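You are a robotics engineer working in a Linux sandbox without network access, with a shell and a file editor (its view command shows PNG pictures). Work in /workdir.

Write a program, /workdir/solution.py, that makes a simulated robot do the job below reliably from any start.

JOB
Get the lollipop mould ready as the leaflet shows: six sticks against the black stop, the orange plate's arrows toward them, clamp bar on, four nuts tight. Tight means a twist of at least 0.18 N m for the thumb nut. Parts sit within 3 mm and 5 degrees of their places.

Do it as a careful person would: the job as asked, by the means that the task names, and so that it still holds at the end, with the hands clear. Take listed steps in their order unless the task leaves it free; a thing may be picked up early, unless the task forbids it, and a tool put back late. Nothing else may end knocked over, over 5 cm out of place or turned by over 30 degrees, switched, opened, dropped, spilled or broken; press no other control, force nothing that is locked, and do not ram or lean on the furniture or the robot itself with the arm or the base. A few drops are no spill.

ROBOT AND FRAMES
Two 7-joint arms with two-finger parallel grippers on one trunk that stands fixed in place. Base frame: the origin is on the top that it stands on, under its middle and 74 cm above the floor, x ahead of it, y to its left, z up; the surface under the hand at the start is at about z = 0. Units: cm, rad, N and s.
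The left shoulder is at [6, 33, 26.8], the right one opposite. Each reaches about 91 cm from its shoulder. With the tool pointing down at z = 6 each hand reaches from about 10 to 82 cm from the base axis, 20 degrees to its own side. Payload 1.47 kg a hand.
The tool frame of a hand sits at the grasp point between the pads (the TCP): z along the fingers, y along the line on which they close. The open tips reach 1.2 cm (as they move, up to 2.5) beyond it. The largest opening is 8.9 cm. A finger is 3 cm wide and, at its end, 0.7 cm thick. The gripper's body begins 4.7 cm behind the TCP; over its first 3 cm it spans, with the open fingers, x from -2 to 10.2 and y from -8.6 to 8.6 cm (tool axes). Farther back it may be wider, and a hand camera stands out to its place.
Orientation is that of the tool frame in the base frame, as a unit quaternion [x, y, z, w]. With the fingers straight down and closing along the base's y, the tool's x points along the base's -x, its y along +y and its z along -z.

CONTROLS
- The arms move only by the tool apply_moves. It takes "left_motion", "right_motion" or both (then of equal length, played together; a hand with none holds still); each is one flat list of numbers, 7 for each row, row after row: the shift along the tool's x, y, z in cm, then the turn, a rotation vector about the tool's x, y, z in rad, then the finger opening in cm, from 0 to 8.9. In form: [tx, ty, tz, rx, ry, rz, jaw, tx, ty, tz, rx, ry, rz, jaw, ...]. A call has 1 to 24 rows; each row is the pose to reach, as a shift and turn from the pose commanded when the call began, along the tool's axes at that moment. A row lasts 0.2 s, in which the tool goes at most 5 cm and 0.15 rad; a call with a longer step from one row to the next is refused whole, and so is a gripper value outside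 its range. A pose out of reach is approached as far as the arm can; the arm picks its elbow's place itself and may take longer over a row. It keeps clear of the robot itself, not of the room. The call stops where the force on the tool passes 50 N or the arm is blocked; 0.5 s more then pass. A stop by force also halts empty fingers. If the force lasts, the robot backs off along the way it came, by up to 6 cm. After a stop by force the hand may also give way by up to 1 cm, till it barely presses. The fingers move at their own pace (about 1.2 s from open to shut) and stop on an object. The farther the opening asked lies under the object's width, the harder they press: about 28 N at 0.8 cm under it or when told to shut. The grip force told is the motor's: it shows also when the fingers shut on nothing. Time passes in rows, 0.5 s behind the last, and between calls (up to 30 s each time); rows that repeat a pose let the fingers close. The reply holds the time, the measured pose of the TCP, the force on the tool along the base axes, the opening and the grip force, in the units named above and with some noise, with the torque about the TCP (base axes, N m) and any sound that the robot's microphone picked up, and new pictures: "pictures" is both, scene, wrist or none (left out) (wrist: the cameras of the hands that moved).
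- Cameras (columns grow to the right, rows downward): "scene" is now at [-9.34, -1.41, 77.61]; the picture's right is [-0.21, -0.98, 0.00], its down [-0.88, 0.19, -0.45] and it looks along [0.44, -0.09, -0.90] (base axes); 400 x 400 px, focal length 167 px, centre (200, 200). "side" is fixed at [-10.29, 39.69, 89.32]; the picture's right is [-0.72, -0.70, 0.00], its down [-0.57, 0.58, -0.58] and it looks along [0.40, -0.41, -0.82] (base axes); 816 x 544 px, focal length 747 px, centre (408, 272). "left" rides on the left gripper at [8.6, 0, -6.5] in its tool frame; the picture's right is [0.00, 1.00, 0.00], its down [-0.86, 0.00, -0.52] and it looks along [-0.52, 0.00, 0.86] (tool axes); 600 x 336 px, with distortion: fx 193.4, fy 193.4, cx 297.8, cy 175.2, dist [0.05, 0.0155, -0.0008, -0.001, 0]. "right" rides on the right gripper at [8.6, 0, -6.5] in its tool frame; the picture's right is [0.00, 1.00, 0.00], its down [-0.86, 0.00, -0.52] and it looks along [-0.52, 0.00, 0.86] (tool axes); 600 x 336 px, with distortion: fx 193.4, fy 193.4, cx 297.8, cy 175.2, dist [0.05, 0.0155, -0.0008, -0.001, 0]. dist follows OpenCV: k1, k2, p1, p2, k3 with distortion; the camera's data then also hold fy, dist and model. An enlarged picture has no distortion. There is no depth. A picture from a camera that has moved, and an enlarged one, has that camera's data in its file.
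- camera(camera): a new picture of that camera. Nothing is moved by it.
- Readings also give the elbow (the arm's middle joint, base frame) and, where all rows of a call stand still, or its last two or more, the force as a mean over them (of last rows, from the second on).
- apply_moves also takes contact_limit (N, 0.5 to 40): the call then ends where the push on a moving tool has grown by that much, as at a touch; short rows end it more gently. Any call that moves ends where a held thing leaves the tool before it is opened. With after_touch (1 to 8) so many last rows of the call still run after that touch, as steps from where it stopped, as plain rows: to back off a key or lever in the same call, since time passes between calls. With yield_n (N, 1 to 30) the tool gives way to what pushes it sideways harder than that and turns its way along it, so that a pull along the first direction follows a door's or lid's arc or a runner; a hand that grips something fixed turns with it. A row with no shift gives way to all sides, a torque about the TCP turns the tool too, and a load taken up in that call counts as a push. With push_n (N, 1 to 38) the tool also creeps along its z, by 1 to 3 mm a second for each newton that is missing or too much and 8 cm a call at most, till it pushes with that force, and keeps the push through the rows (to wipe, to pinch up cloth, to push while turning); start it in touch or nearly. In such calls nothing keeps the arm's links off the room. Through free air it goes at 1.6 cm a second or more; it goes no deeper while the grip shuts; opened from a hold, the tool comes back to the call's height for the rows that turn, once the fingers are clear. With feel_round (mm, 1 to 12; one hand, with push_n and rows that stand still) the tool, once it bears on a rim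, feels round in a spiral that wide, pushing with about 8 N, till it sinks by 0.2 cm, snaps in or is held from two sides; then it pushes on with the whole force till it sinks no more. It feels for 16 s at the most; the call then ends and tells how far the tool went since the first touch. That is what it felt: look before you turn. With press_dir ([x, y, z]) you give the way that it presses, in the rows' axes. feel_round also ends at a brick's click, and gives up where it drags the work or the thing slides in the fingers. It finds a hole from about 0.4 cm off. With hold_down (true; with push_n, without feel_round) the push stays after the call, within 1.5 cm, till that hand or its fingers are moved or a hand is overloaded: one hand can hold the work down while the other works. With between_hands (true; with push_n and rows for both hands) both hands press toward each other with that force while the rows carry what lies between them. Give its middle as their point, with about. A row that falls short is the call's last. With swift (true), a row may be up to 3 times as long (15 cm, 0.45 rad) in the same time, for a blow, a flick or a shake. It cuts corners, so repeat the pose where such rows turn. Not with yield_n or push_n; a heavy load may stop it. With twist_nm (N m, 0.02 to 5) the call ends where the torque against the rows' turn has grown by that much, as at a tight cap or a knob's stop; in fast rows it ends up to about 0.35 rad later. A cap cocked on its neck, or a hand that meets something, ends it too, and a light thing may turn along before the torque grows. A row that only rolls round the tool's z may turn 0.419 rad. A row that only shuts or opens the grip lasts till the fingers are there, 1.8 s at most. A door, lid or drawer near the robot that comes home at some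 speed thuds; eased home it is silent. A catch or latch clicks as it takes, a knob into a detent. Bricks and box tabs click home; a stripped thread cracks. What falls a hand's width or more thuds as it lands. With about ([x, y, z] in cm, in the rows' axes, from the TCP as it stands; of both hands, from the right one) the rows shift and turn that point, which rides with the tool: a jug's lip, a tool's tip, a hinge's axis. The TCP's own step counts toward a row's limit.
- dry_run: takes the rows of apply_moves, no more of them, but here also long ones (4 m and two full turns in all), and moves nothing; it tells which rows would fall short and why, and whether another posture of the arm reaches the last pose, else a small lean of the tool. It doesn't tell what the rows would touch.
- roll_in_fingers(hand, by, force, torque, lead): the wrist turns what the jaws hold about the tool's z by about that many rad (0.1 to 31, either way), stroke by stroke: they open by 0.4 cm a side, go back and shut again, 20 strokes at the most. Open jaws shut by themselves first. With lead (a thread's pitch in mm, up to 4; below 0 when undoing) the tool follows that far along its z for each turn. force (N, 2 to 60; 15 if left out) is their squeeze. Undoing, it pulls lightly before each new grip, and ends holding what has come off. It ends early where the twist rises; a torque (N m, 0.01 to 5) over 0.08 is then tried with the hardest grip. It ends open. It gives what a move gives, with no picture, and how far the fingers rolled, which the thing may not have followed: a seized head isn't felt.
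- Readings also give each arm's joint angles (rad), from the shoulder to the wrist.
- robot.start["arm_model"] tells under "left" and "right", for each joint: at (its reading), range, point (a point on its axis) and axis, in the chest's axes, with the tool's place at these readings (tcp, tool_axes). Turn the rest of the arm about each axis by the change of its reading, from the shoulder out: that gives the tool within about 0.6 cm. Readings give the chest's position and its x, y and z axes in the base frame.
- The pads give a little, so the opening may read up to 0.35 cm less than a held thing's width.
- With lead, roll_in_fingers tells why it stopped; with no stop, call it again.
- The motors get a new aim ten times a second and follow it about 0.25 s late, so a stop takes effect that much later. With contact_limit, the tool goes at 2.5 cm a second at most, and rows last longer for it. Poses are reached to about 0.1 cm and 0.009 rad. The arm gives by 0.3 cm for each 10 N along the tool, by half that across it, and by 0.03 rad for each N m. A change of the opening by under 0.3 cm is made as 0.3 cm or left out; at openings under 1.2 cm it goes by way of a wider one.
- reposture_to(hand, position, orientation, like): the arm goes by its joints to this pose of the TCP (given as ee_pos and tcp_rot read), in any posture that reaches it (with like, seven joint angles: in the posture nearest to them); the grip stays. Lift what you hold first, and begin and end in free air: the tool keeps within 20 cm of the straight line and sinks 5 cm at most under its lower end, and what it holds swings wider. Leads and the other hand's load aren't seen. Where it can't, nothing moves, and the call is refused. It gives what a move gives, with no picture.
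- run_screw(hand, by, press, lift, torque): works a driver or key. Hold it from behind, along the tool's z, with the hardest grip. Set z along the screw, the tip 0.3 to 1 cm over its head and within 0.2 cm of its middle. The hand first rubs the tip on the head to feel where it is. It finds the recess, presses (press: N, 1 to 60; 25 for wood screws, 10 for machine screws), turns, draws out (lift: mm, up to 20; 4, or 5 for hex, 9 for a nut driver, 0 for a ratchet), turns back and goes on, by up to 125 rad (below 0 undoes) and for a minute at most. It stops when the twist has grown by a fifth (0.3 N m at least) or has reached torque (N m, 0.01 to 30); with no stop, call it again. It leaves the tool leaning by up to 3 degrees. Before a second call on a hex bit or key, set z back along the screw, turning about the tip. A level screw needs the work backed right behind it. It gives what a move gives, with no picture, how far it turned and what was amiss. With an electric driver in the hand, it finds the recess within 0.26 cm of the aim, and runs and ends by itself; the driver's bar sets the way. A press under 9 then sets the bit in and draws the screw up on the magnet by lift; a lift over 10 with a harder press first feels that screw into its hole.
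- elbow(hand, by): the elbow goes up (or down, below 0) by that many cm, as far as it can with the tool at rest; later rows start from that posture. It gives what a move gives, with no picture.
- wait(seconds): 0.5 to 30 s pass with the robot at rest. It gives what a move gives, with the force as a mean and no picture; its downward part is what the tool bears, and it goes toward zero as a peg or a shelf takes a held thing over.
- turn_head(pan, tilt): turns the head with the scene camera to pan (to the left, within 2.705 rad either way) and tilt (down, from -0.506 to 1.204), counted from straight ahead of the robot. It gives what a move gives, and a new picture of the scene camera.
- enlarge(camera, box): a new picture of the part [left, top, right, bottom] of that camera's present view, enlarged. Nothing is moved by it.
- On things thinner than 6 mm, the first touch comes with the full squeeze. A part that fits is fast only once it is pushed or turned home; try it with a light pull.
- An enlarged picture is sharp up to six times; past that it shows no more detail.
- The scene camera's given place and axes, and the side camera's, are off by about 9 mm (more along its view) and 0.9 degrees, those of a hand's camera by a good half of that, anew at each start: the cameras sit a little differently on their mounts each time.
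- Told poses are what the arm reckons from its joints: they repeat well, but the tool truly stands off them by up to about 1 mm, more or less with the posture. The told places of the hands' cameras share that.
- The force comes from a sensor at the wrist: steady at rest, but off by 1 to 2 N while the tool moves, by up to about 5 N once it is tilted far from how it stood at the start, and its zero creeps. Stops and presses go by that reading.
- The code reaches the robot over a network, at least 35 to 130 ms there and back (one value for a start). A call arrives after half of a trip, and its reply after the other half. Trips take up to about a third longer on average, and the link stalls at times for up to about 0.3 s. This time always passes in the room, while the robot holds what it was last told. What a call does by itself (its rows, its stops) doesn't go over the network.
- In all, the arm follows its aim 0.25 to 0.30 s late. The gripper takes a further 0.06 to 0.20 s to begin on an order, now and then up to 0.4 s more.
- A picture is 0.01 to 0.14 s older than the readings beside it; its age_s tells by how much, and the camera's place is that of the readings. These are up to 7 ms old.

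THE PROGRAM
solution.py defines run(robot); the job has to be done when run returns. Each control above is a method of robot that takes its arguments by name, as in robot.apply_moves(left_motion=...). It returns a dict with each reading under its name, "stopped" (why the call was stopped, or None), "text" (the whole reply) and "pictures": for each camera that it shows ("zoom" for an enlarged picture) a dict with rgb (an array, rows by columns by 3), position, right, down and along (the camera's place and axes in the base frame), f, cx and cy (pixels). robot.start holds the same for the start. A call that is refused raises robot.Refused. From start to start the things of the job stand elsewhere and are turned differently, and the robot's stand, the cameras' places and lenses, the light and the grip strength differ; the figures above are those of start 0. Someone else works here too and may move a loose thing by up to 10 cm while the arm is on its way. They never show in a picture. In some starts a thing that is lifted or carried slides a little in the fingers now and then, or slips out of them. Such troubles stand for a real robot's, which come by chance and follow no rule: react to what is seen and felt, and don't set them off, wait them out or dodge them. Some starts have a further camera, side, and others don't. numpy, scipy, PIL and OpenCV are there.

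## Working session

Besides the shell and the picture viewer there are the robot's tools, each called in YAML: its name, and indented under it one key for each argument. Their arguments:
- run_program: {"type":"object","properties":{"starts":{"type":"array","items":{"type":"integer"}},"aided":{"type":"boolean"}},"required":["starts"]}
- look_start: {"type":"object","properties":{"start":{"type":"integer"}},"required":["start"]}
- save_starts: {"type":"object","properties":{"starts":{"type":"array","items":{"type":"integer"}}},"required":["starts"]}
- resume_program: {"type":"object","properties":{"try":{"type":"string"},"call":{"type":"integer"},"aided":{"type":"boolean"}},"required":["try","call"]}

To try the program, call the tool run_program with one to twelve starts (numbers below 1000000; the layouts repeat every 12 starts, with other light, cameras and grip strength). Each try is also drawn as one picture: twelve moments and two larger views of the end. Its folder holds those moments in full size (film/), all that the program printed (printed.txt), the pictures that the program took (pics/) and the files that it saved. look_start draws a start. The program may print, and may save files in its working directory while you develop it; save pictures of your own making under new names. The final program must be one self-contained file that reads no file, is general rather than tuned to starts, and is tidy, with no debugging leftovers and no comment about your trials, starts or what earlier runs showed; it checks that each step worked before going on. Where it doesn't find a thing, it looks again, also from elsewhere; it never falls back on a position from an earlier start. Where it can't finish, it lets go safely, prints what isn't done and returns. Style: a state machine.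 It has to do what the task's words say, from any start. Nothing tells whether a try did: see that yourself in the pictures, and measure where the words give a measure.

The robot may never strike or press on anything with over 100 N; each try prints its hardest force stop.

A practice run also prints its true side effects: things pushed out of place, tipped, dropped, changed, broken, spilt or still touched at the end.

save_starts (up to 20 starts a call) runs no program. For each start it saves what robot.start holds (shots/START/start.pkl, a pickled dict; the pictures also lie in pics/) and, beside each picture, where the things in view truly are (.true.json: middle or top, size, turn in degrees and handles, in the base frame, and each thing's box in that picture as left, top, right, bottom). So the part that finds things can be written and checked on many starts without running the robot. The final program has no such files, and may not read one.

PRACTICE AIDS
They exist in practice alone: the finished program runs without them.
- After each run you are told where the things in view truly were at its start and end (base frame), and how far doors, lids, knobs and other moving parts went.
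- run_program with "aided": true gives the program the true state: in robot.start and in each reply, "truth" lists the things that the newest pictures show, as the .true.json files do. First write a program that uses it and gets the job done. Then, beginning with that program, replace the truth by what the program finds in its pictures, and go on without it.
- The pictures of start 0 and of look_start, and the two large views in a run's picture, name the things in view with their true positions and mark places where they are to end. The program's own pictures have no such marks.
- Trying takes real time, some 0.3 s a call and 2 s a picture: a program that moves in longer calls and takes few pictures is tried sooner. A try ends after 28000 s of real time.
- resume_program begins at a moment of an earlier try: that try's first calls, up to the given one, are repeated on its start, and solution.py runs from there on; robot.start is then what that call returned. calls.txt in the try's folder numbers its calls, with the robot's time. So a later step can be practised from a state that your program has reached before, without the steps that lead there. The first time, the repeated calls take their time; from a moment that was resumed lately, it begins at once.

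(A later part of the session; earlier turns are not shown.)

run_program:
  starts: [80,94,95,96,97,98,99,100,101,102,103,105]
  aided: true

```text
start 80: the program ran to its end; ended at 1051 s after 665 calls; force stops 0; side effects: none; picture: runs/031_start80/film.png
truly, at the start (base frame, cm): lollipop mould base middle [25.6, -6.0, 2.0], turned -100.0 degrees; lollipop stick middle [32.8, 32.1, 1.9], turned -85.0 degrees; lollipop stick middle [33.1, 28.5, 1.9], turned -85.0 degrees; lollipop stick middle [33.4, 24.9, 1.9], turned -85.0 degrees; lollipop stick middle [33.8, 21.3, 1.9], turned -85.0 degrees; lollipop stick middle [34.1, 17.7, 1.9], turned -85.0 degrees; lollipop stick middle [34.4, 14.1, 1.9], turned -85.0 degrees; mould top plate middle [34.1, -41.4, 1.9], turned -103.0 degrees; clamp bar middle [26.3, -39.5, 1.8], turned -103.0 degrees; thumb nut middle [12.7, 24.6, 0.8], turned -109.0 degrees; thumb nut middle [21.2, 29.1, 0.8], turned -104.0 degrees; thumb nut middle [12.7, 13.5, 0.8], turned -100.0 degrees; thumb nut middle [24.7, 15.7, 0.8], turned -99.0 degrees; mould leaflet middle [52.1, -2.5, 13.3], turned -92.0 degrees; stick rest middle [33.6, 23.0, 1.1], turned -85.0 degrees; sprinkles tub middle [63.5, 47.0, 4.8], turned -90.0 degrees
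truly, at the end (base frame, cm): lollipop mould base middle [25.5, -6.0, 2.0], turned -101.0 degrees; lollipop stick middle [26.3, 4.0, 2.0], turned -100.0 degrees; lollipop stick middle [24.8, -3.8, 2.0], turned -101.0 degrees; lollipop stick middle [25.5, 0.1, 2.0], turned -101.0 degrees; lollipop stick middle [22.6, -15.6, 2.0], turned -101.0 degrees; lollipop stick middle [23.4, -11.7, 2.0], turned -101.0 degrees; lollipop stick middle [24.1, -7.8, 2.0], turned -100.0 degrees; mould top plate middle [29.2, -6.7, 2.5], turned -101.0 degrees; clamp bar middle [21.6, -5.3, 2.6], turned -100.0 degrees; thumb nut middle [23.9, 7.6, 3.7], turned -89.0 degrees; thumb nut middle [26.8, -19.6, 3.7], turned -168.0 degrees; thumb nut middle [19.1, -18.1, 3.7], turned -106.0 degrees; thumb nut middle [31.6, 6.2, 3.7], turned -125.0 degrees; milk powder tub middle [63.5, -57.0, 4.8], turned -90.0 degrees; plate rest middle [30.2, -40.5, 0.7], turned -103.0 degrees; sprinkles tub middle [63.5, 47.0, 4.8], turned -90.0 degrees
nut 1: the fingers did not get hold of it
The mould is ready.
sim 1051s real 1222s

start 94: the program ran to its end; ended at 1482 s after 972 calls; force stops 0; side effects: none; picture: runs/031_start94/film.png
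truly, at the start (base frame, cm): lollipop mould base middle [20.1, 14.7, 2.0], turned -96.0 degrees; lollipop stick middle [35.8, 55.6, 1.9], turned -94.0 degrees; lollipop stick middle [35.5, 52.0, 1.9], turned -94.0 degrees; lollipop stick middle [35.3, 48.4, 1.9], turned -94.0 degrees; lollipop stick middle [35.0, 44.9, 1.9], turned -94.0 degrees; lollipop stick middle [34.7, 41.3, 1.9], turned -94.0 degrees; lollipop stick middle [34.5, 37.7, 1.9], turned -94.0 degrees; mould top plate middle [22.0, -18.9, 1.9], turned -91.0 degrees; clamp bar middle [14.0, -18.9, 1.8], turned -91.0 degrees; thumb nut middle [19.0, 48.4, 0.8], turned -73.0 degrees; thumb nut middle [16.7, 35.5, 0.8], turned -68.0 degrees; thumb nut middle [18.9, 42.1, 0.8], turned -109.0 degrees; thumb nut middle [31.7, 25.3, 0.8], turned -88.0 degrees; stick rest middle [35.1, 46.6, 1.1], turned -94.0 degrees; mould leaflet middle [52.8, 18.1, 13.3], turned -92.0 degrees; cocoa butter tub middle [63.5, 48.5, 4.8], turned -90.0 degrees
truly, at the end (base frame, cm): lollipop mould base middle [21.0, 14.8, 2.0], turned -103.0 degrees; lollipop stick middle [21.3, 20.8, 2.0], turned 76.0 degrees; lollipop stick middle [20.4, 16.9, 2.0], turned 77.0 degrees; lollipop stick middle [19.5, 13.1, 2.0], turned 77.0 degrees; lollipop stick middle [18.5, 9.2, 2.0], turned -104.0 degrees; lollipop stick middle [17.6, 5.3, 2.0], turned -104.0 degrees; lollipop stick middle [22.3, 24.8, 2.0], turned 76.0 degrees; mould top plate middle [24.6, 13.9, 2.5], turned -104.0 degrees; clamp bar middle [17.0, 15.7, 2.6], turned 77.0 degrees; thumb nut middle [27.6, 26.6, 3.7], turned -102.0 degrees; thumb nut middle [21.5, 1.2, 3.7], turned -114.0 degrees; thumb nut middle [13.9, 3.0, 3.7], turned -93.0 degrees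; thumb nut middle [20.1, 28.5, 3.7], turned -151.0 degrees; stick rest middle [35.3, 46.8, 1.1], turned -93.0 degrees; sprinkles tub middle [63.5, 67.0, 4.8], turned -90.0 degrees; cocoa butter tub middle [63.5, 48.5, 4.8], turned -90.0 degrees
nut 1: the left hand was stopped on its way
nut 1: the left hand was stopped on its way
nut 2: the left hand cannot get down to it
nut 3: the left hand cannot get down to it
nut 3: the fingers met something on the way down
The mould is ready.
sim 1482s real 1661s

start 95: the program ran to its end; ended at 1082 s after 695 calls; force stops 0; side effects: none; picture: runs/031_start95/film.png
truly, at the start (base frame, cm): lollipop mould base middle [25.6, -10.1, 2.0], turned -81.0 degrees; lollipop stick middle [42.0, 15.6, 1.9], turned -78.0 degrees; lollipop stick middle [42.7, 12.1, 1.9], turned -78.0 degrees; lollipop stick middle [43.5, 8.6, 1.9], turned -78.0 degrees; lollipop stick middle [44.2, 5.0, 1.9], turned -78.0 degrees; lollipop stick middle [44.9, 1.5, 1.9], turned -78.0 degrees; lollipop stick middle [45.7, -2.0, 1.9], turned -78.0 degrees; mould top plate middle [43.0, -44.8, 1.9], turned -111.0 degrees; clamp bar middle [35.6, -41.9, 1.8], turned -111.0 degrees; thumb nut middle [16.9, 29.6, 0.8], turned -85.0 degrees; thumb nut middle [35.9, 22.2, 0.8], turned -52.0 degrees; thumb nut middle [24.7, 13.5, 0.8], turned -102.0 degrees; thumb nut middle [33.1, 10.7, 0.8], turned -89.0 degrees; mould leaflet middle [63.9, -6.9, 13.3], turned -89.0 degrees; stick rest middle [43.8, 6.7, 1.1], turned -78.0 degrees; plate rest middle [39.3, -43.3, 0.7], turned -111.0 degrees
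truly, at the end (base frame, cm): lollipop mould base middle [25.6, -10.0, 2.0], turned -81.0 degrees; lollipop stick middle [24.2, -8.2, 2.0], turned -81.0 degrees; lollipop stick middle [24.8, -12.1, 2.0], turned -80.0 degrees; lollipop stick middle [25.5, -16.2, 2.0], turned -81.0 degrees; lollipop stick middle [26.2, -20.1, 2.0], turned -80.0 degrees; lollipop stick middle [23.5, -4.3, 2.0], turned -81.0 degrees; lollipop stick middle [22.9, -0.3, 2.0], turned -81.0 degrees; mould top plate middle [29.3, -9.4, 2.5], turned -81.0 degrees; clamp bar middle [21.6, -10.7, 2.6], turned -81.0 degrees; thumb nut middle [19.4, 2.2, 3.7], turned -107.0 degrees; thumb nut middle [31.4, -22.4, 3.7], turned -131.0 degrees; thumb nut middle [23.7, -23.6, 3.7], turned -138.0 degrees; thumb nut middle [27.1, 3.5, 3.7], turned -138.0 degrees; plate rest middle [39.3, -43.3, 0.7], turned -111.0 degrees; blue plug middle [30.7, 88.5, 0.6], turned -90.0 degrees; milk powder tub middle [68.5, -62.0, 4.8], turned -90.0 degrees
The mould is ready.
sim 1082s real 1250s

start 96: the program ran to its end; ended at 1047 s after 722 calls; force stops 0; side effects: none; picture: runs/031_start96/film.png
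truly, at the start (base frame, cm): lollipop mould base middle [18.7, -8.5, 2.0], turned -91.0 degrees; lollipop stick middle [32.4, 24.1, 1.9], turned -80.0 degrees; lollipop stick middle [33.0, 20.5, 1.9], turned -80.0 degrees; lollipop stick middle [33.7, 17.0, 1.9], turned -80.0 degrees; lollipop stick middle [34.3, 13.5, 1.9], turned -80.0 degrees; lollipop stick middle [34.9, 9.9, 1.9], turned -80.0 degrees; lollipop stick middle [35.6, 6.4, 1.9], turned -80.0 degrees; mould top plate middle [31.6, -43.6, 1.9], turned -114.0 degrees; clamp bar middle [24.3, -40.3, 1.8], turned -114.0 degrees; thumb nut middle [30.4, 30.5, 0.8], turned -100.0 degrees; thumb nut middle [16.9, 14.9, 0.8], turned -102.0 degrees; thumb nut middle [19.2, 9.8, 0.8], turned -81.0 degrees; thumb nut middle [35.3, -2.0, 0.8], turned -116.0 degrees; mould leaflet middle [52.0, -7.2, 13.3], turned -90.0 degrees; stick rest middle [34.0, 15.2, 1.1], turned -80.0 degrees; cocoa butter tub middle [63.5, 23.5, 4.8], turned -90.0 degrees
truly, at the end (base frame, cm): lollipop mould base middle [19.5, -8.4, 2.0], turned -87.0 degrees; lollipop stick middle [18.9, -18.5, 2.0], turned -88.0 degrees; lollipop stick middle [18.7, -14.4, 2.0], turned -87.0 degrees; lollipop stick middle [18.5, -10.5, 2.0], turned -87.0 degrees; lollipop stick middle [18.3, -6.5, 2.0], turned -87.0 degrees; lollipop stick middle [18.0, 1.5, 2.0], turned -88.0 degrees; lollipop stick middle [18.1, -2.5, 2.0], turned -88.0 degrees; mould top plate middle [23.2, -8.2, 2.5], turned -87.0 degrees; clamp bar middle [15.4, -8.6, 2.6], turned -87.0 degrees; thumb nut middle [23.8, -21.3, 3.7], turned -158.0 degrees; thumb nut middle [14.8, 4.5, 3.7], turned 171.0 degrees; thumb nut middle [16.0, -21.7, 3.7], turned -125.0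 degrees; thumb nut middle [22.6, 4.8, 3.7], turned -160.0 degrees; milk powder tub middle [63.5, -62.0, 4.8], turned -90.0 degrees; plate rest middle [27.9, -42.0, 0.7], turned -114.0 degrees; blue plug middle [25.7, 88.5, 0.6], turned -90.0 degrees
stick 6: the left hand was stopped on its way
nut 2: it is not where it was seen
The mould is ready.
sim 1047s real 1243s

start 97: the program ran to its end; ended at 961 s after 652 calls; force stops 0; side effects: none; picture: runs/031_start97/film.png
truly, at the start (base frame, cm): lollipop mould base middle [18.7, -3.6, 2.0], turned -100.0 degrees; lollipop stick middle [34.6, 24.9, 1.9], turned -89.0 degrees; lollipop stick middle [34.7, 21.3, 1.9], turned -89.0 degrees; lollipop stick middle [34.7, 17.7, 1.9], turned -89.0 degrees; lollipop stick middle [34.8, 14.1, 1.9], turned -89.0 degrees; lollipop stick middle [34.8, 10.5, 1.9], turned -89.0 degrees; lollipop stick middle [34.9, 6.9, 1.9], turned -89.0 degrees; mould top plate middle [29.8, -41.0, 1.9], turned -108.0 degrees; clamp bar middle [22.2, -38.5, 1.8], turned -108.0 degrees; thumb nut middle [14.8, 25.9, 0.8], turned -57.0 degrees; thumb nut middle [29.8, 30.9, 0.8], turned -88.0 degrees; thumb nut middle [25.6, 24.6, 0.8], turned -109.0 degrees; thumb nut middle [23.6, 16.7, 0.8], turned -103.0 degrees; mould leaflet middle [60.7, -4.7, 13.3], turned -85.0 degrees; sprinkles tub middle [63.5, 47.0, 4.8], turned -90.0 degrees; stick rest middle [34.8, 15.9, 1.1], turned -89.0 degrees
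truly, at the end (base frame, cm): lollipop mould base middle [18.7, -3.5, 2.0], turned -100.0 degrees; lollipop stick middle [18.7, 2.6, 2.0], turned -101.0 degrees; lollipop stick middle [19.4, 6.5, 2.0], turned -101.0 degrees; lollipop stick middle [17.9, -1.4, 2.0], turned -100.0 degrees; lollipop stick middle [17.2, -5.3, 2.0], turned -100.0 degrees; lollipop stick middle [16.5, -9.3, 2.0], turned -100.0 degrees; lollipop stick middle [15.8, -13.2, 2.0], turned -100.0 degrees; mould top plate middle [22.3, -4.2, 2.5], turned -100.0 degrees; clamp bar middle [14.6, -2.9, 2.6], turned 80.0 degrees; thumb nut middle [17.0, 10.1, 3.7], turned -159.0 degrees; thumb nut middle [24.6, 8.7, 3.7], turned -139.0 degrees; thumb nut middle [20.0, -17.1, 3.7], turned -159.0 degrees; thumb nut middle [12.3, -15.7, 3.7], turned -141.0 degrees; milk powder tub middle [63.5, -57.0, 4.8], turned -90.0 degrees; plate rest middle [26.0, -39.7, 0.7], turned -108.0 degrees; sprinkles tub middle [63.5, 47.0, 4.8], turned -90.0 degrees
The mould is ready.
sim 961s real 1171s

start 98: the program ran to its end; ended at 951 s after 657 calls; force stops 0; side effects: none; picture: runs/031_start98/film.png
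truly, at the start (base frame, cm): lollipop mould base middle [20.2, -4.6, 2.0], turned -99.0 degrees; lollipop stick middle [33.5, 34.6, 1.9], turned -66.0 degrees; lollipop stick middle [34.9, 31.3, 1.9], turned -66.0 degrees; lollipop stick middle [36.4, 28.0, 1.9], turned -66.0 degrees; lollipop stick middle [37.8, 24.7, 1.9], turned -66.0 degrees; lollipop stick middle [39.3, 21.4, 1.9], turned -66.0 degrees; lollipop stick middle [40.7, 18.1, 1.9], turned -66.0 degrees; mould top plate middle [26.8, -40.6, 1.9], turned -96.0 degrees; clamp bar middle [18.9, -39.8, 1.8], turned -96.0 degrees; thumb nut middle [22.5, 35.5, 0.8], turned -94.0 degrees; thumb nut middle [24.9, 26.0, 0.8], turned -106.0 degrees; thumb nut middle [15.7, 15.8, 0.8], turned -50.0 degrees; thumb nut middle [26.0, 17.5, 0.8], turned -89.0 degrees; mould leaflet middle [60.3, -3.2, 13.3], turned -95.0 degrees; sprinkles tub middle [63.5, 47.0, 4.8], turned -90.0 degrees; stick rest middle [37.1, 26.3, 1.1], turned -66.0 degrees
truly, at the end (base frame, cm): lollipop mould base middle [20.1, -4.5, 2.0], turned -98.0 degrees; lollipop stick middle [19.3, -2.4, 2.0], turned -98.0 degrees; lollipop stick middle [19.9, 1.5, 2.0], turned -98.0 degrees; lollipop stick middle [20.5, 5.5, 2.0], turned -98.0 degrees; lollipop stick middle [17.6, -14.3, 2.0], turned -98.0 degrees; lollipop stick middle [18.2, -10.4, 2.0], turned -98.0 degrees; lollipop stick middle [18.8, -6.4, 2.0], turned -98.0 degrees; mould top plate middle [23.8, -5.0, 2.5], turned -98.0 degrees; clamp bar middle [16.1, -3.9, 2.6], turned 82.0 degrees; thumb nut middle [17.9, 9.0, 3.7], turned -178.0 degrees; thumb nut middle [14.2, -16.9, 3.7], turned 161.0 degrees; thumb nut middle [21.9, -18.0, 3.7], turned -114.0 degrees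; thumb nut middle [25.7, 7.9, 3.7], turned -168.0 degrees; milk powder tub middle [63.5, -57.0, 4.8], turned -90.0 degrees; plate rest middle [22.8, -40.2, 0.7], turned -96.0 degrees; sprinkles tub middle [63.5, 47.0, 4.8], turned -90.0 degrees
The mould is ready.
sim 951s real 1210s

start 99: the program ran to its end; ended at 1030 s after 717 calls; force stops 0; side effects: none; picture: runs/031_start99/film.png
truly, at the start (base frame, cm): lollipop mould base middle [14.6, -11.2, 2.0], turned -92.0 degrees; lollipop stick middle [33.9, 24.5, 1.9], turned -98.0 degrees; lollipop stick middle [33.4, 21.0, 1.9], turned -98.0 degrees; lollipop stick middle [32.8, 17.4, 1.9], turned -98.0 degrees; lollipop stick middle [32.3, 13.8, 1.9], turned -98.0 degrees; lollipop stick middle [31.8, 10.3, 1.9], turned -98.0 degrees; lollipop stick middle [31.3, 6.7, 1.9], turned -98.0 degrees; mould top plate middle [31.3, -45.2, 1.9], turned -82.0 degrees; clamp bar middle [23.3, -46.3, 1.8], turned -82.0 degrees; thumb nut middle [22.8, 28.1, 0.8], turned -113.0 degrees; thumb nut middle [6.0, 11.8, 0.8], turned -51.0 degrees; thumb nut middle [14.7, 9.2, 0.8], turned -101.0 degrees; thumb nut middle [21.6, 9.3, 0.8], turned -98.0 degrees; sprinkles tub middle [58.5, 42.0, 4.8], turned -90.0 degrees; mould leaflet middle [50.2, -9.6, 13.3], turned -90.0 degrees; cocoa butter tub middle [58.5, 23.5, 4.8], turned -90.0 degrees
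truly, at the end (base frame, cm): lollipop mould base middle [17.4, -9.0, 2.0], turned -79.0 degrees; lollipop stick middle [16.7, -11.1, 2.0], turned -79.0 degrees; lollipop stick middle [18.2, -19.0, 2.0], turned -79.0 degrees; lollipop stick middle [17.5, -15.1, 2.0], turned -79.0 degrees; lollipop stick middle [16.0, -7.2, 2.0], turned -79.0 degrees; lollipop stick middle [15.2, -3.3, 2.0], turned -79.0 degrees; lollipop stick middle [14.5, 0.7, 2.0], turned -79.0 degrees; mould top plate middle [21.0, -8.2, 2.5], turned -79.0 degrees; clamp bar middle [13.4, -9.7, 2.6], turned 101.0 degrees; thumb nut middle [10.9, 3.1, 3.7], turned 123.0 degrees; thumb nut middle [23.5, -21.1, 3.7], turned -68.0 degrees; thumb nut middle [15.9, -22.6, 3.7], turned -158.0 degrees; thumb nut middle [18.5, 4.6, 3.7], turned -123.0 degrees; milk powder tub middle [58.5, -62.0, 4.8], turned -90.0 degrees; plate rest middle [27.3, -45.7, 0.7], turned -82.0 degrees; icing sugar tub middle [58.5, -43.5, 4.8], turned -90.0 degrees
The mould is ready.
sim 1030s real 1251s

start 100: the program ran to its end; ended at 1106 s after 735 calls; force stops 0; side effects: none; picture: runs/031_start100/film.png
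truly, at the start (base frame, cm): lollipop mould base middle [19.2, -13.4, 2.0], turned -92.0 degrees; lollipop stick middle [33.6, 25.3, 1.9], turned -79.0 degrees; lollipop stick middle [34.3, 21.8, 1.9], turned -79.0 degrees; lollipop stick middle [35.0, 18.2, 1.9], turned -79.0 degrees; lollipop stick middle [35.7, 14.7, 1.9], turned -79.0 degrees; lollipop stick middle [36.3, 11.2, 1.9], turned -79.0 degrees; lollipop stick middle [37.0, 7.6, 1.9], turned -79.0 degrees; mould top plate middle [30.7, -51.8, 1.9], turned -102.0 degrees; clamp bar middle [22.9, -50.2, 1.8], turned -102.0 degrees; thumb nut middle [17.9, 25.0, 0.8], turned -103.0 degrees; thumb nut middle [14.8, 12.9, 0.8], turned -93.0 degrees; thumb nut middle [20.2, 14.3, 0.8], turned -62.0 degrees; thumb nut middle [36.0, -6.7, 0.8], turned -59.0 degrees; mould leaflet middle [55.5, -14.9, 13.3], turned -88.0 degrees; stick rest middle [35.3, 16.4, 1.1], turned -79.0 degrees; cocoa butter tub middle [63.5, 18.5, 4.8], turned -90.0 degrees
truly, at the end (base frame, cm): lollipop mould base middle [20.7, -11.7, 2.0], turned -79.0 degrees; lollipop stick middle [17.7, -2.2, 2.0], turned -79.0 degrees; lollipop stick middle [21.7, -21.8, 2.0], turned -78.0 degrees; lollipop stick middle [18.5, -6.1, 2.0], turned -79.0 degrees; lollipop stick middle [19.3, -10.0, 2.0], turned -78.0 degrees; lollipop stick middle [20.1, -14.0, 2.0], turned -79.0 degrees; lollipop stick middle [20.9, -17.8, 2.0], turned -78.0 degrees; mould top plate middle [24.4, -11.0, 2.5], turned -79.0 degrees; clamp bar middle [16.8, -12.5, 2.6], turned 101.0 degrees; thumb nut middle [14.1, 0.3, 3.7], turned -151.0 degrees; thumb nut middle [27.0, -23.8, 3.7], turned -92.0 degrees; thumb nut middle [19.3, -25.4, 3.7], turned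 -77.0 degrees; thumb nut middle [21.8, 1.9, 3.7], turned -62.0 degrees; plate rest middle [26.8, -51.0, 0.7], turned -102.0 degrees; blue plug middle [25.7, 83.5, 0.6], turned -90.0 degrees; milk powder tub middle [63.5, -67.0, 4.8], turned -90.0 degrees
nut 1: the left hand was stopped on its way
The mould is ready.
sim 1106s real 1324s

start 101: the program ran to its end; ended at 1042 s after 680 calls; force stops 0; side effects: none; picture: runs/031_start101/film.png
truly, at the start (base frame, cm): lollipop mould base middle [15.8, -3.9, 2.0], turned -85.0 degrees; lollipop stick middle [32.7, 27.2, 1.9], turned -95.0 degrees; lollipop stick middle [32.3, 23.6, 1.9], turned -95.0 degrees; lollipop stick middle [32.0, 20.0, 1.9], turned -95.0 degrees; lollipop stick middle [31.7, 16.4, 1.9], turned -95.0 degrees; lollipop stick middle [31.4, 12.9, 1.9], turned -95.0 degrees; lollipop stick middle [31.1, 9.3, 1.9], turned -95.0 degrees; mould top plate middle [30.1, -38.1, 1.9], turned -79.0 degrees; clamp bar middle [22.2, -39.6, 1.8], turned -79.0 degrees; thumb nut middle [29.3, 33.9, 0.8], turned -98.0 degrees; thumb nut middle [6.6, 14.8, 0.8], turned -87.0 degrees; thumb nut middle [12.5, 15.6, 0.8], turned -117.0 degrees; thumb nut middle [21.8, 18.6, 0.8], turned -94.0 degrees; mould leaflet middle [51.9, -6.2, 13.3], turned -87.0 degrees; sprinkles tub middle [58.5, 47.0, 4.8], turned -90.0 degrees; cocoa butter tub middle [58.5, 28.5, 4.8], turned -90.0 degrees
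truly, at the end (base frame, cm): lollipop mould base middle [15.7, -3.9, 2.0], turned -85.0 degrees; lollipop stick middle [13.8, 6.0, 2.0], turned 95.0 degrees; lollipop stick middle [14.5, -2.0, 2.0], turned -85.0 degrees; lollipop stick middle [15.6, -14.0, 2.0], turned -85.0 degrees; lollipop stick middle [15.2, -10.0, 2.0], turned -85.0 degrees; lollipop stick middle [14.8, -6.0, 2.0], turned -85.0 degrees; lollipop stick middle [14.2, 1.9, 2.0], turned -85.0 degrees; mould top plate middle [19.5, -3.6, 2.5], turned -85.0 degrees; clamp bar middle [11.7, -4.3, 2.6], turned 95.0 degrees; thumb nut middle [18.2, 9.5, 3.7], turned -142.0 degrees; thumb nut middle [10.4, 8.7, 3.7], turned -142.0 degrees; thumb nut middle [20.6, -16.6, 3.7], turned -125.0 degrees; thumb nut middle [12.8, -17.3, 3.7], turned -133.0 degrees; milk powder tub middle [58.5, -57.0, 4.8], turned -90.0 degrees; sprinkles tub middle [58.5, 47.0, 4.8], turned -90.0 degrees; plate rest middle [26.2, -38.9, 0.7], turned -79.0 degrees
The mould is ready.
sim 1042s real 1263s

start 102: the program ran to its end; ended at 964 s after 645 calls; force stops 0; side effects: none; picture: runs/031_start102/film.png
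truly, at the start (base frame, cm): lollipop mould base middle [26.2, -8.7, 2.0], turned -85.0 degrees; lollipop stick middle [33.5, 28.1, 1.9], turned -90.0 degrees; lollipop stick middle [33.5, 24.5, 1.9], turned -90.0 degrees; lollipop stick middle [33.5, 20.9, 1.9], turned -90.0 degrees; lollipop stick middle [33.5, 17.3, 1.9], turned -90.0 degrees; lollipop stick middle [33.5, 13.7, 1.9], turned -90.0 degrees; lollipop stick middle [33.5, 10.1, 1.9], turned -90.0 degrees; mould top plate middle [27.4, -41.4, 1.9], turned -85.0 degrees; clamp bar middle [19.5, -42.1, 1.8], turned -85.0 degrees; thumb nut middle [13.0, 24.0, 0.8], turned -103.0 degrees; thumb nut middle [14.6, 17.3, 0.8], turned -93.0 degrees; thumb nut middle [14.6, 11.6, 0.8], turned -82.0 degrees; thumb nut middle [25.2, 12.9, 0.8], turned -116.0 degrees; mould leaflet middle [55.1, -9.4, 13.3], turned -74.0 degrees; stick rest middle [33.5, 19.0, 1.1], turned -90.0 degrees; cocoa butter tub middle [63.5, 23.5, 4.8], turned -90.0 degrees
truly, at the end (base frame, cm): lollipop mould base middle [26.2, -8.6, 2.0], turned -85.0 degrees; lollipop stick middle [24.5, -2.8, 2.0], turned -85.0 degrees; lollipop stick middle [24.2, 1.2, 2.0], turned -85.0 degrees; lollipop stick middle [26.0, -18.7, 2.0], turned -85.0 degrees; lollipop stick middle [25.6, -14.7, 2.0], turned -85.0 degrees; lollipop stick middle [25.3, -10.8, 2.0], turned -85.0 degrees; lollipop stick middle [24.9, -6.7, 2.0], turned -85.0 degrees; mould top plate middle [29.9, -8.3, 2.5], turned -85.0 degrees; clamp bar middle [22.1, -9.1, 2.6], turned -85.0 degrees; thumb nut middle [20.9, 4.0, 3.7], turned -101.0 degrees; thumb nut middle [31.0, -21.3, 3.7], turned -158.0 degrees; thumb nut middle [23.3, -22.0, 3.7], turned -87.0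 degrees; thumb nut middle [28.7, 4.7, 3.7], turned -120.0 degrees; milk powder tub middle [63.5, -62.0, 4.8], turned -90.0 degrees; blue plug middle [25.6, 88.5, 0.6], turned -90.0 degrees; plate rest middle [23.5, -41.7, 0.7], turned -85.0 degrees
The mould is ready.
sim 964s real 1186s

start 103: the program ran to its end; ended at 1080 s after 732 calls; force stops 0; side effects: none; picture: runs/031_start103/film.png
truly, at the start (base frame, cm): lollipop mould base middle [25.3, -9.9, 2.0], turned -83.0 degrees; lollipop stick middle [37.6, 29.6, 1.9], turned -82.0 degrees; lollipop stick middle [38.1, 26.1, 1.9], turned -82.0 degrees; lollipop stick middle [38.6, 22.5, 1.9], turned -82.0 degrees; lollipop stick middle [39.1, 18.9, 1.9], turned -82.0 degrees; lollipop stick middle [39.6, 15.4, 1.9], turned -82.0 degrees; lollipop stick middle [40.2, 11.8, 1.9], turned -82.0 degrees; mould top plate middle [28.8, -45.7, 1.9], turned -66.0 degrees; clamp bar middle [21.5, -49.0, 1.8], turned -66.0 degrees; thumb nut middle [21.1, 32.1, 0.8], turned -63.0 degrees; thumb nut middle [23.3, 23.8, 0.8], turned -66.0 degrees; thumb nut middle [20.3, 14.7, 0.8], turned -99.0 degrees; thumb nut middle [22.0, 9.7, 0.8], turned -69.0 degrees; mould leaflet middle [61.9, -10.2, 13.3], turned -93.0 degrees; sprinkles tub middle [68.5, 42.0, 4.8], turned -90.0 degrees; stick rest middle [38.9, 20.7, 1.1], turned -82.0 degrees
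truly, at the end (base frame, cm): lollipop mould base middle [25.3, -9.9, 2.0], turned -82.0 degrees; lollipop stick middle [23.4, -4.1, 2.0], turned -83.0 degrees; lollipop stick middle [22.9, -0.1, 2.0], turned -83.0 degrees; lollipop stick middle [23.9, -8.0, 2.0], turned -82.0 degrees; lollipop stick middle [24.5, -12.0, 2.0], turned -83.0 degrees; lollipop stick middle [25.0, -16.0, 2.0], turned -82.0 degrees; lollipop stick middle [25.5, -20.0, 2.0], turned -82.0 degrees; mould top plate middle [29.0, -9.4, 2.5], turned -82.0 degrees; clamp bar middle [21.3, -10.4, 2.6], turned 98.0 degrees; thumb nut middle [19.5, 2.6, 3.7], turned -173.0 degrees; thumb nut middle [30.7, -22.4, 3.7], turned -98.0 degrees; thumb nut middle [27.2, 3.6, 3.7], turned -116.0 degrees; thumb nut middle [23.0, -23.4, 3.7], turned -137.0 degrees; plate rest middle [25.2, -47.4, 0.7], turned -66.0 degrees; blue plug middle [30.6, 88.5, 0.6], turned -90.0 degrees; milk powder tub middle [68.5, -62.0, 4.8], turned -90.0 degrees
nut 1: the fingers did not get hold of it
The mould is ready.
sim 1080s real 1327s

start 105: the program ran to its end; ended at 1068 s after 703 calls; force stops 0; side effects: none; picture: runs/031_start105/film.png
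truly, at the start (base frame, cm): lollipop mould base middle [23.3, -8.5, 2.0], turned -82.0 degrees; lollipop stick middle [38.3, 22.6, 1.9], turned -62.0 degrees; lollipop stick middle [40.0, 19.5, 1.9], turned -62.0 degrees; lollipop stick middle [41.7, 16.3, 1.9], turned -62.0 degrees; lollipop stick middle [43.4, 13.1, 1.9], turned -62.0 degrees; lollipop stick middle [45.0, 9.9, 1.9], turned -62.0 degrees; lollipop stick middle [46.7, 6.7, 1.9], turned -62.0 degrees; mould top plate middle [28.1, -45.3, 1.9], turned -66.0 degrees; clamp bar middle [20.8, -48.5, 1.8], turned -66.0 degrees; thumb nut middle [20.9, 28.6, 0.8], turned -85.0 degrees; thumb nut middle [24.5, 18.0, 0.8], turned -94.0 degrees; thumb nut middle [17.5, 16.0, 0.8], turned -62.0 degrees; thumb nut middle [24.8, 10.4, 0.8], turned -84.0 degrees; stick rest middle [42.5, 14.6, 1.1], turned -62.0 degrees; mould leaflet middle [65.5, -8.4, 13.3], turned -96.0 degrees; cocoa butter tub middle [68.5, 23.5, 4.8], turned -90.0 degrees
truly, at the end (base frame, cm): lollipop mould base middle [23.2, -8.4, 2.0], turned -83.0 degrees; lollipop stick middle [23.3, -18.5, 2.0], turned -83.0 degrees; lollipop stick middle [22.8, -14.5, 2.0], turned -83.0 degrees; lollipop stick middle [22.3, -10.5, 2.0], turned 96.0 degrees; lollipop stick middle [21.4, -2.5, 2.0], turned -83.0 degrees; lollipop stick middle [21.8, -6.6, 2.0], turned -83.0 degrees; lollipop stick middle [20.9, 1.4, 2.0], turned -83.0 degrees; mould top plate middle [26.8, -8.0, 2.5], turned -83.0 degrees; clamp bar middle [19.1, -8.8, 2.6], turned 97.0 degrees; thumb nut middle [17.5, 4.1, 3.7], turned -123.0 degrees; thumb nut middle [28.4, -21.0, 3.7], turned -125.0 degrees; thumb nut middle [20.6, -21.9, 3.7], turned -128.0 degrees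; thumb nut middle [25.3, 5.0, 3.7], turned -118.0 degrees; plate rest middle [24.4, -46.9, 0.7], turned -66.0 degrees; blue plug middle [30.6, 88.5, 0.6], turned -90.0 degrees; milk powder tub middle [68.5, -62.0, 4.8], turned -90.0 degrees
stick 3: the left hand was stopped on its way
nut 2: the fingers did not get hold of it
The mould is ready.
sim 1068s real 1261s
```

```bash
cd /workdir; cat dev/tb.sh; for s in 94 96 100 105; do echo "=== $s"; grep -B5 -A0 'TROUBLE.*stopped on its way' runs/031_start$s/trace.txt | cut -c1-330; done
```

```text
#!/bin/bash
# tb.sh run before after [width] : context round each TROUBLE
grep -v "dry_r every\|enlar" /workdir/runs/$1/trace.txt | sed 's/ q\[[^]]*\]//; s/stopped in row \([0-9]*\) ([a-z]* hand):/STOP\1/; s/the force on the tool changed.*/force/; s/; the commanded.*//; s/ apply / /; s/ p-\?0.000 r-\?0.000//; s/ T\[[^]]*\]//' | grep -B$2 -A$3 "${5:-TROUBLE}" | cut -c1-${4:-150}
=== 94
374 495.4 apply L4 [19.18,48.61,4.65] y-135.0 l-0.30 w2.59 g23.7 F[-0.3,-0.6,-0.8] T[0.08,-0.04,-0.02] q[-0.8,-0.3,-0.0,2.9,-0.0,0.8,-0.0] 
375 496.2 apply L1 [19.18,48.66,8.66] y-135.0 l-0.30 w2.59 g0.1 F[-0.2,-0.1,-0.1] T[0.03,-0.04,0.0] q[-0.8,-0.4,-0.0,2.9,-0.0,1.0,-0.0] 
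== nut 1:carry t=496 call=375
376 496.2 dry_r every row is in reach
377 496.9 apply L8 [19.81,48.15,8.65] y-136.7 l-0.30 w1.63 g0.0 F[-0.5,-0.2,-0.1] T[0.04,-0.07,0.0] q[-0.8,-0.4,-0.0,2.9,-0.0,1.0,-0.0] stopped in row 1 (left hand): the held thing left the tool; the commanded pose is now the measured one
   # TROUBLE carry the left hand was stopped on its way
--
413 542.0 apply L4 [19.17,42.11,4.56] y-179.9 l-0.30 w2.56 g22.7 F[-0.8,-0.2,-0.8] T[0.05,-0.1,-0.02] q[0.2,-0.7,-0.8,3.0,-0.7,1.0,0.1] 
414 542.9 apply L1 [19.15,42.09,8.57] y-179.9 l-0.30 w2.56 g23.1 F[-0.8,-0.5,-0.7] T[0.07,-0.11,-0.04] q[0.1,-0.8,-0.7,3.0,-0.6,1.2,0.0] 
== nut 1:carry t=543 call=414
415 542.9 dry_r every row is in reach
416 544.7 apply L5 [28.12,26.52,9.77] y166.5 l-0.30 w1.63 g0.0 F[-0.7,-0.2,0.5] T[0.03,-0.13,-0.02] q[0.7,-0.4,-0.5,2.8,-0.2,1.0,0.2] stopped in row 5 (left hand): the held thing left the tool; the commanded pose is now the measured one
   # TROUBLE carry the left hand was stopped on its way
=== 96
212 258.1 apply L4 [35.0,9.92,5.44] y10.0 l0.00 w0.48 g26.5 F[0.0,-0.7,0.1] T[0.12,0.0,0.01] q[0.7,0.0,0.0,2.6,0.0,0.5,-2.3] 
213 258.9 apply L1 [35.02,9.95,8.61] y10.0 l0.00 w0.48 g0.0 F[-0.1,-0.8,0.2] T[0.12,-0.01,0.0] q[0.7,-0.1,0.0,2.6,0.0,0.6,-2.3] 
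== stick 6:carry t=259 call=213
214 258.9 dry_r every row is in reach
215 259.6 apply L5 [32.65,8.03,8.56] y8.6 l0.00 w0.0 g22.5 F[-0.1,-0.1,0.3] T[0.03,-0.02,0.01] q[0.7,-0.1,0.1,2.6,0.0,0.6,-2.2] stopped in row 1 (left hand): the held thing left the tool; the commanded pose is now the measured one
   # TROUBLE carry the left hand was stopped on its way
=== 100
397 512.4 apply L4 [35.93,-6.72,4.34] y120.0 l0.00 w2.58 g22.2 F[0.1,0.0,-0.5] T[0.0,0.03,0.0] q[0.9,0.4,0.0,2.1,-0.0,0.6,-0.1] 
398 513.5 apply L2 [35.91,-6.71,8.59] y120.0 l0.00 w2.58 g22.3 F[0.1,0.1,-0.4] T[-0.01,0.02,-0.01] q[0.9,0.3,0.0,2.1,-0.0,0.7,-0.1] 
== nut 1:carry t=514 call=398
399 513.5 dry_r every row is in reach
400 514.9 apply L4 [23.37,0.68,9.29] y116.8 l0.00 w1.56 g0.0 F[-0.1,0.4,-0.1] T[-0.05,0.01,-0.01] q[1.0,-0.1,0.1,2.6,0.0,0.6,-0.0] stopped in row 4 (left hand): the held thing left the tool; the commanded pose is now the measured one
   # TROUBLE carry the left hand was stopped on its way
=== 105
103 134.6 apply L4 [41.68,16.27,5.38] y-152.6 l-0.00 w0.47 g26.1 F[0.0,-0.1,-0.1] T[0.01,0.0,-0.01] q[0.3,0.1,0.1,2.5,-0.0,0.5,0.9] 
104 135.6 apply L1 [41.72,16.26,8.66] y-152.6 l-0.00 w0.47 g26.3 F[-0.1,-0.2,0.1] T[0.04,0.01,-0.01] q[0.3,-0.0,0.1,2.5,0.0,0.7,0.9] 
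== stick 3:carry t=136 call=104
105 135.6 dry_r every row is in reach
106 137.7 apply L9 [28.17,-6.48,8.68] y-168.6 l-0.00 w0.0 g22.4 F[-0.2,0.0,0.0] T[0.0,-0.01,-0.02] q[0.8,0.2,0.3,2.3,-0.1,0.7,1.3] stopped in row 8 (left hand): the held thing left the tool; the commanded pose is now the measured one
   # TROUBLE carry the left hand was stopped on its way
```

```bash
cd /workdir; for s in 80 103 105; do echo "=== $s"; grep -B12 -A0 'TROUBLE.*did not get hold' runs/031_start$s/trace.txt | cut -c1-230; done; grep -c roll_over runs/031_start*/trace.txt
```

```text
=== 80
329 426.0 repos L0 [24.62,15.81,11.99] y164.9 l-0.00 w3.8 g0.0 F[-0.1,0.5,0.0] T[-0.08,-0.01,0.01] q[0.1,-0.8,0.7,2.9,0.6,1.0,0.0] 
330 426.0 dry_r every row is in reach
332 427.4 enlar [244, 123, 352, 183] view74
333 428.5 apply L2 [23.29,10.96,11.99] y164.9 l-0.00 w3.8 g0.1 F[0.0,0.3,0.2] T[-0.05,0.0,0.0] q[0.1,-0.7,0.8,2.8,0.6,1.0,0.2] 
335 429.6 enlar [192, 123, 300, 183] view75
   # lies [74, 75] sup 0.82 [24.65 15.79  0.97] tilt 0 true [([24.7, 15.7, 0.8], 0)]
   # fit nut [74, 75] sup 1.00 [24.65, 15.78, -0.03] y75.0 p0.000 r-0.000 d [-0.1, 0.0, 0.6, 0.0, -0.0, 0.0]
   # true ([-0.07, -0.07, 0.05], -99.0)
== nut 1:pick t=430 call=335
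336 434.0 apply L3 [24.73,15.77,8.61] y164.9 l0.00 w3.8 g0.0 F[0.0,0.2,0.1] T[-0.03,0.0,0.01] q[0.1,-0.7,0.8,2.9,0.6,0.8,0.0] 
337 438.6 apply L20 [24.74,15.77,2.78] y164.9 l0.00 w3.8 g0.0 F[-0.1,0.2,-0.1] T[-0.03,-0.01,0.0] q[0.0,-0.3,0.9,3.0,0.6,0.4,0.1] 
338 439.8 apply L1 [24.74,15.77,2.78] y164.9 l0.00 w1.6 g0.1 F[0.0,0.3,0.0] T[-0.04,0.0,0.0] q[0.0,-0.3,0.9,3.0,0.6,0.4,0.1] 
   # TROUBLE pick the fingers did not get hold of it
=== 103
391 476.4 repos L0 [22.05,9.79,11.98] y135.0 l-0.00 w3.83 g0.1 F[0.7,-0.9,-1.2] T[0.13,0.11,0.0] q[0.4,-0.6,0.6,2.8,0.4,0.9,-0.2] 
392 476.4 dry_r every row is in reach
394 477.4 enlar [250, 127, 354, 185] view90
395 478.5 apply L2 [18.48,6.23,11.99] y135.0 l-0.00 w3.83 g0.0 F[0.9,-0.9,-1.1] T[0.13,0.13,-0.01] q[0.4,-0.6,0.7,2.8,0.5,0.9,-0.0] 
397 479.6 enlar [200, 127, 304, 185] view91
   # lies [90, 91] sup 0.80 [22.01  9.73  1.08] tilt 0 true [([22.0, 9.7, 0.8], 0)]
   # fit nut [90, 91] sup 1.00 [22.01, 9.73, 0.08] y45.0 p-0.000 r0.000 d [-0.1, -0.6, 0.9, -0.0, -0.0, -0.0]
   # true ([-0.03, -0.02, 0.05], -69.0)
== nut 1:pick t=480 call=397
398 483.5 apply L3 [22.02,9.71,8.64] y135.1 l0.00 w3.83 g0.0 F[0.8,-0.6,-1.1] T[0.09,0.12,0.0] q[0.4,-0.5,0.7,2.9,0.5,0.7,-0.1] 
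399 488.1 apply L20 [22.02,9.72,2.84] y135.0 l0.00 w3.83 g0.0 F[0.8,-0.6,-1.2] T[0.09,0.12,0.0] q[0.3,-0.2,0.8,2.9,0.4,0.4,-0.1] 
400 489.5 apply L1 [22.02,9.72,2.84] y135.0 l0.00 w1.65 g0.0 F[0.7,-0.5,-1.2] T[0.08,0.11,0.0] q[0.3,-0.2,0.8,2.9,0.4,0.4,-0.1] 
   # TROUBLE pick the fingers did not get hold of it
=== 105
446 609.2 repos L0 [24.58,17.97,12.0] y120.0 l-0.00 w3.74 g0.1 F[0.0,-0.2,0.4] T[0.04,0.01,-0.02] q[1.3,-0.8,-0.7,2.9,-0.6,1.0,0.1] 
447 609.2 dry_r every row is in reach
449 610.4 enlar [241, 122, 352, 184] view88
450 611.4 apply L2 [28.97,20.51,12.02] y120.3 l0.00 w3.74 g0.0 F[0.3,0.0,0.3] T[-0.01,0.04,-0.01] q[1.2,-0.8,-0.8,2.9,-0.6,1.0,-0.1] 
452 612.5 enlar [294, 121, 405, 184] view89
   # lies [88, 89] sup 0.79 [24.52 18.02  0.85] tilt 1 true [([24.5, 18.0, 0.8], 0)]
   # fit nut [88, 89] sup 0.96 [24.51, 18.04, -0.15] y30.0 p0.025 r-0.008 d [-0.2, 1.3, -1.5, 25.3, 8.1, 0.0]
   # true ([-0.02, -0.03, 0.05], -94.0)
== nut 2:pick t=612 call=452
453 616.9 apply L3 [24.56,17.97,8.57] y120.1 l-0.02 w3.74 g0.1 F[-0.1,0.0,0.4] T[0.0,0.0,-0.02] q[1.3,-0.7,-0.7,3.0,-0.6,0.9,0.1] 
454 621.5 apply L20 [24.56,17.96,2.79] y120.1 l-0.02 w3.74 g0.1 F[0.1,-0.3,0.2] T[0.05,0.03,-0.01] q[1.4,-0.4,-0.9,3.0,-0.7,0.5,0.1] 
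455 622.7 apply L1 [24.58,17.94,2.8] y120.1 l-0.02 w1.55 g0.1 F[-0.2,-0.4,0.5] T[0.06,-0.02,-0.02] q[1.4,-0.4,-0.9,3.0,-0.7,0.5,0.1] 
   # TROUBLE pick the fingers did not get hold of it
runs/031_start100/trace.txt:0
runs/031_start101/trace.txt:0
runs/031_start102/trace.txt:0
runs/031_start103/trace.txt:0
runs/031_start105/trace.txt:0
runs/031_start80/trace.txt:0
runs/031_start94/trace.txt:3
runs/031_start95/trace.txt:0
runs/031_start96/trace.txt:0
runs/031_start97/trace.txt:0
runs/031_start98/trace.txt:0
runs/031_start99/trace.txt:0
```

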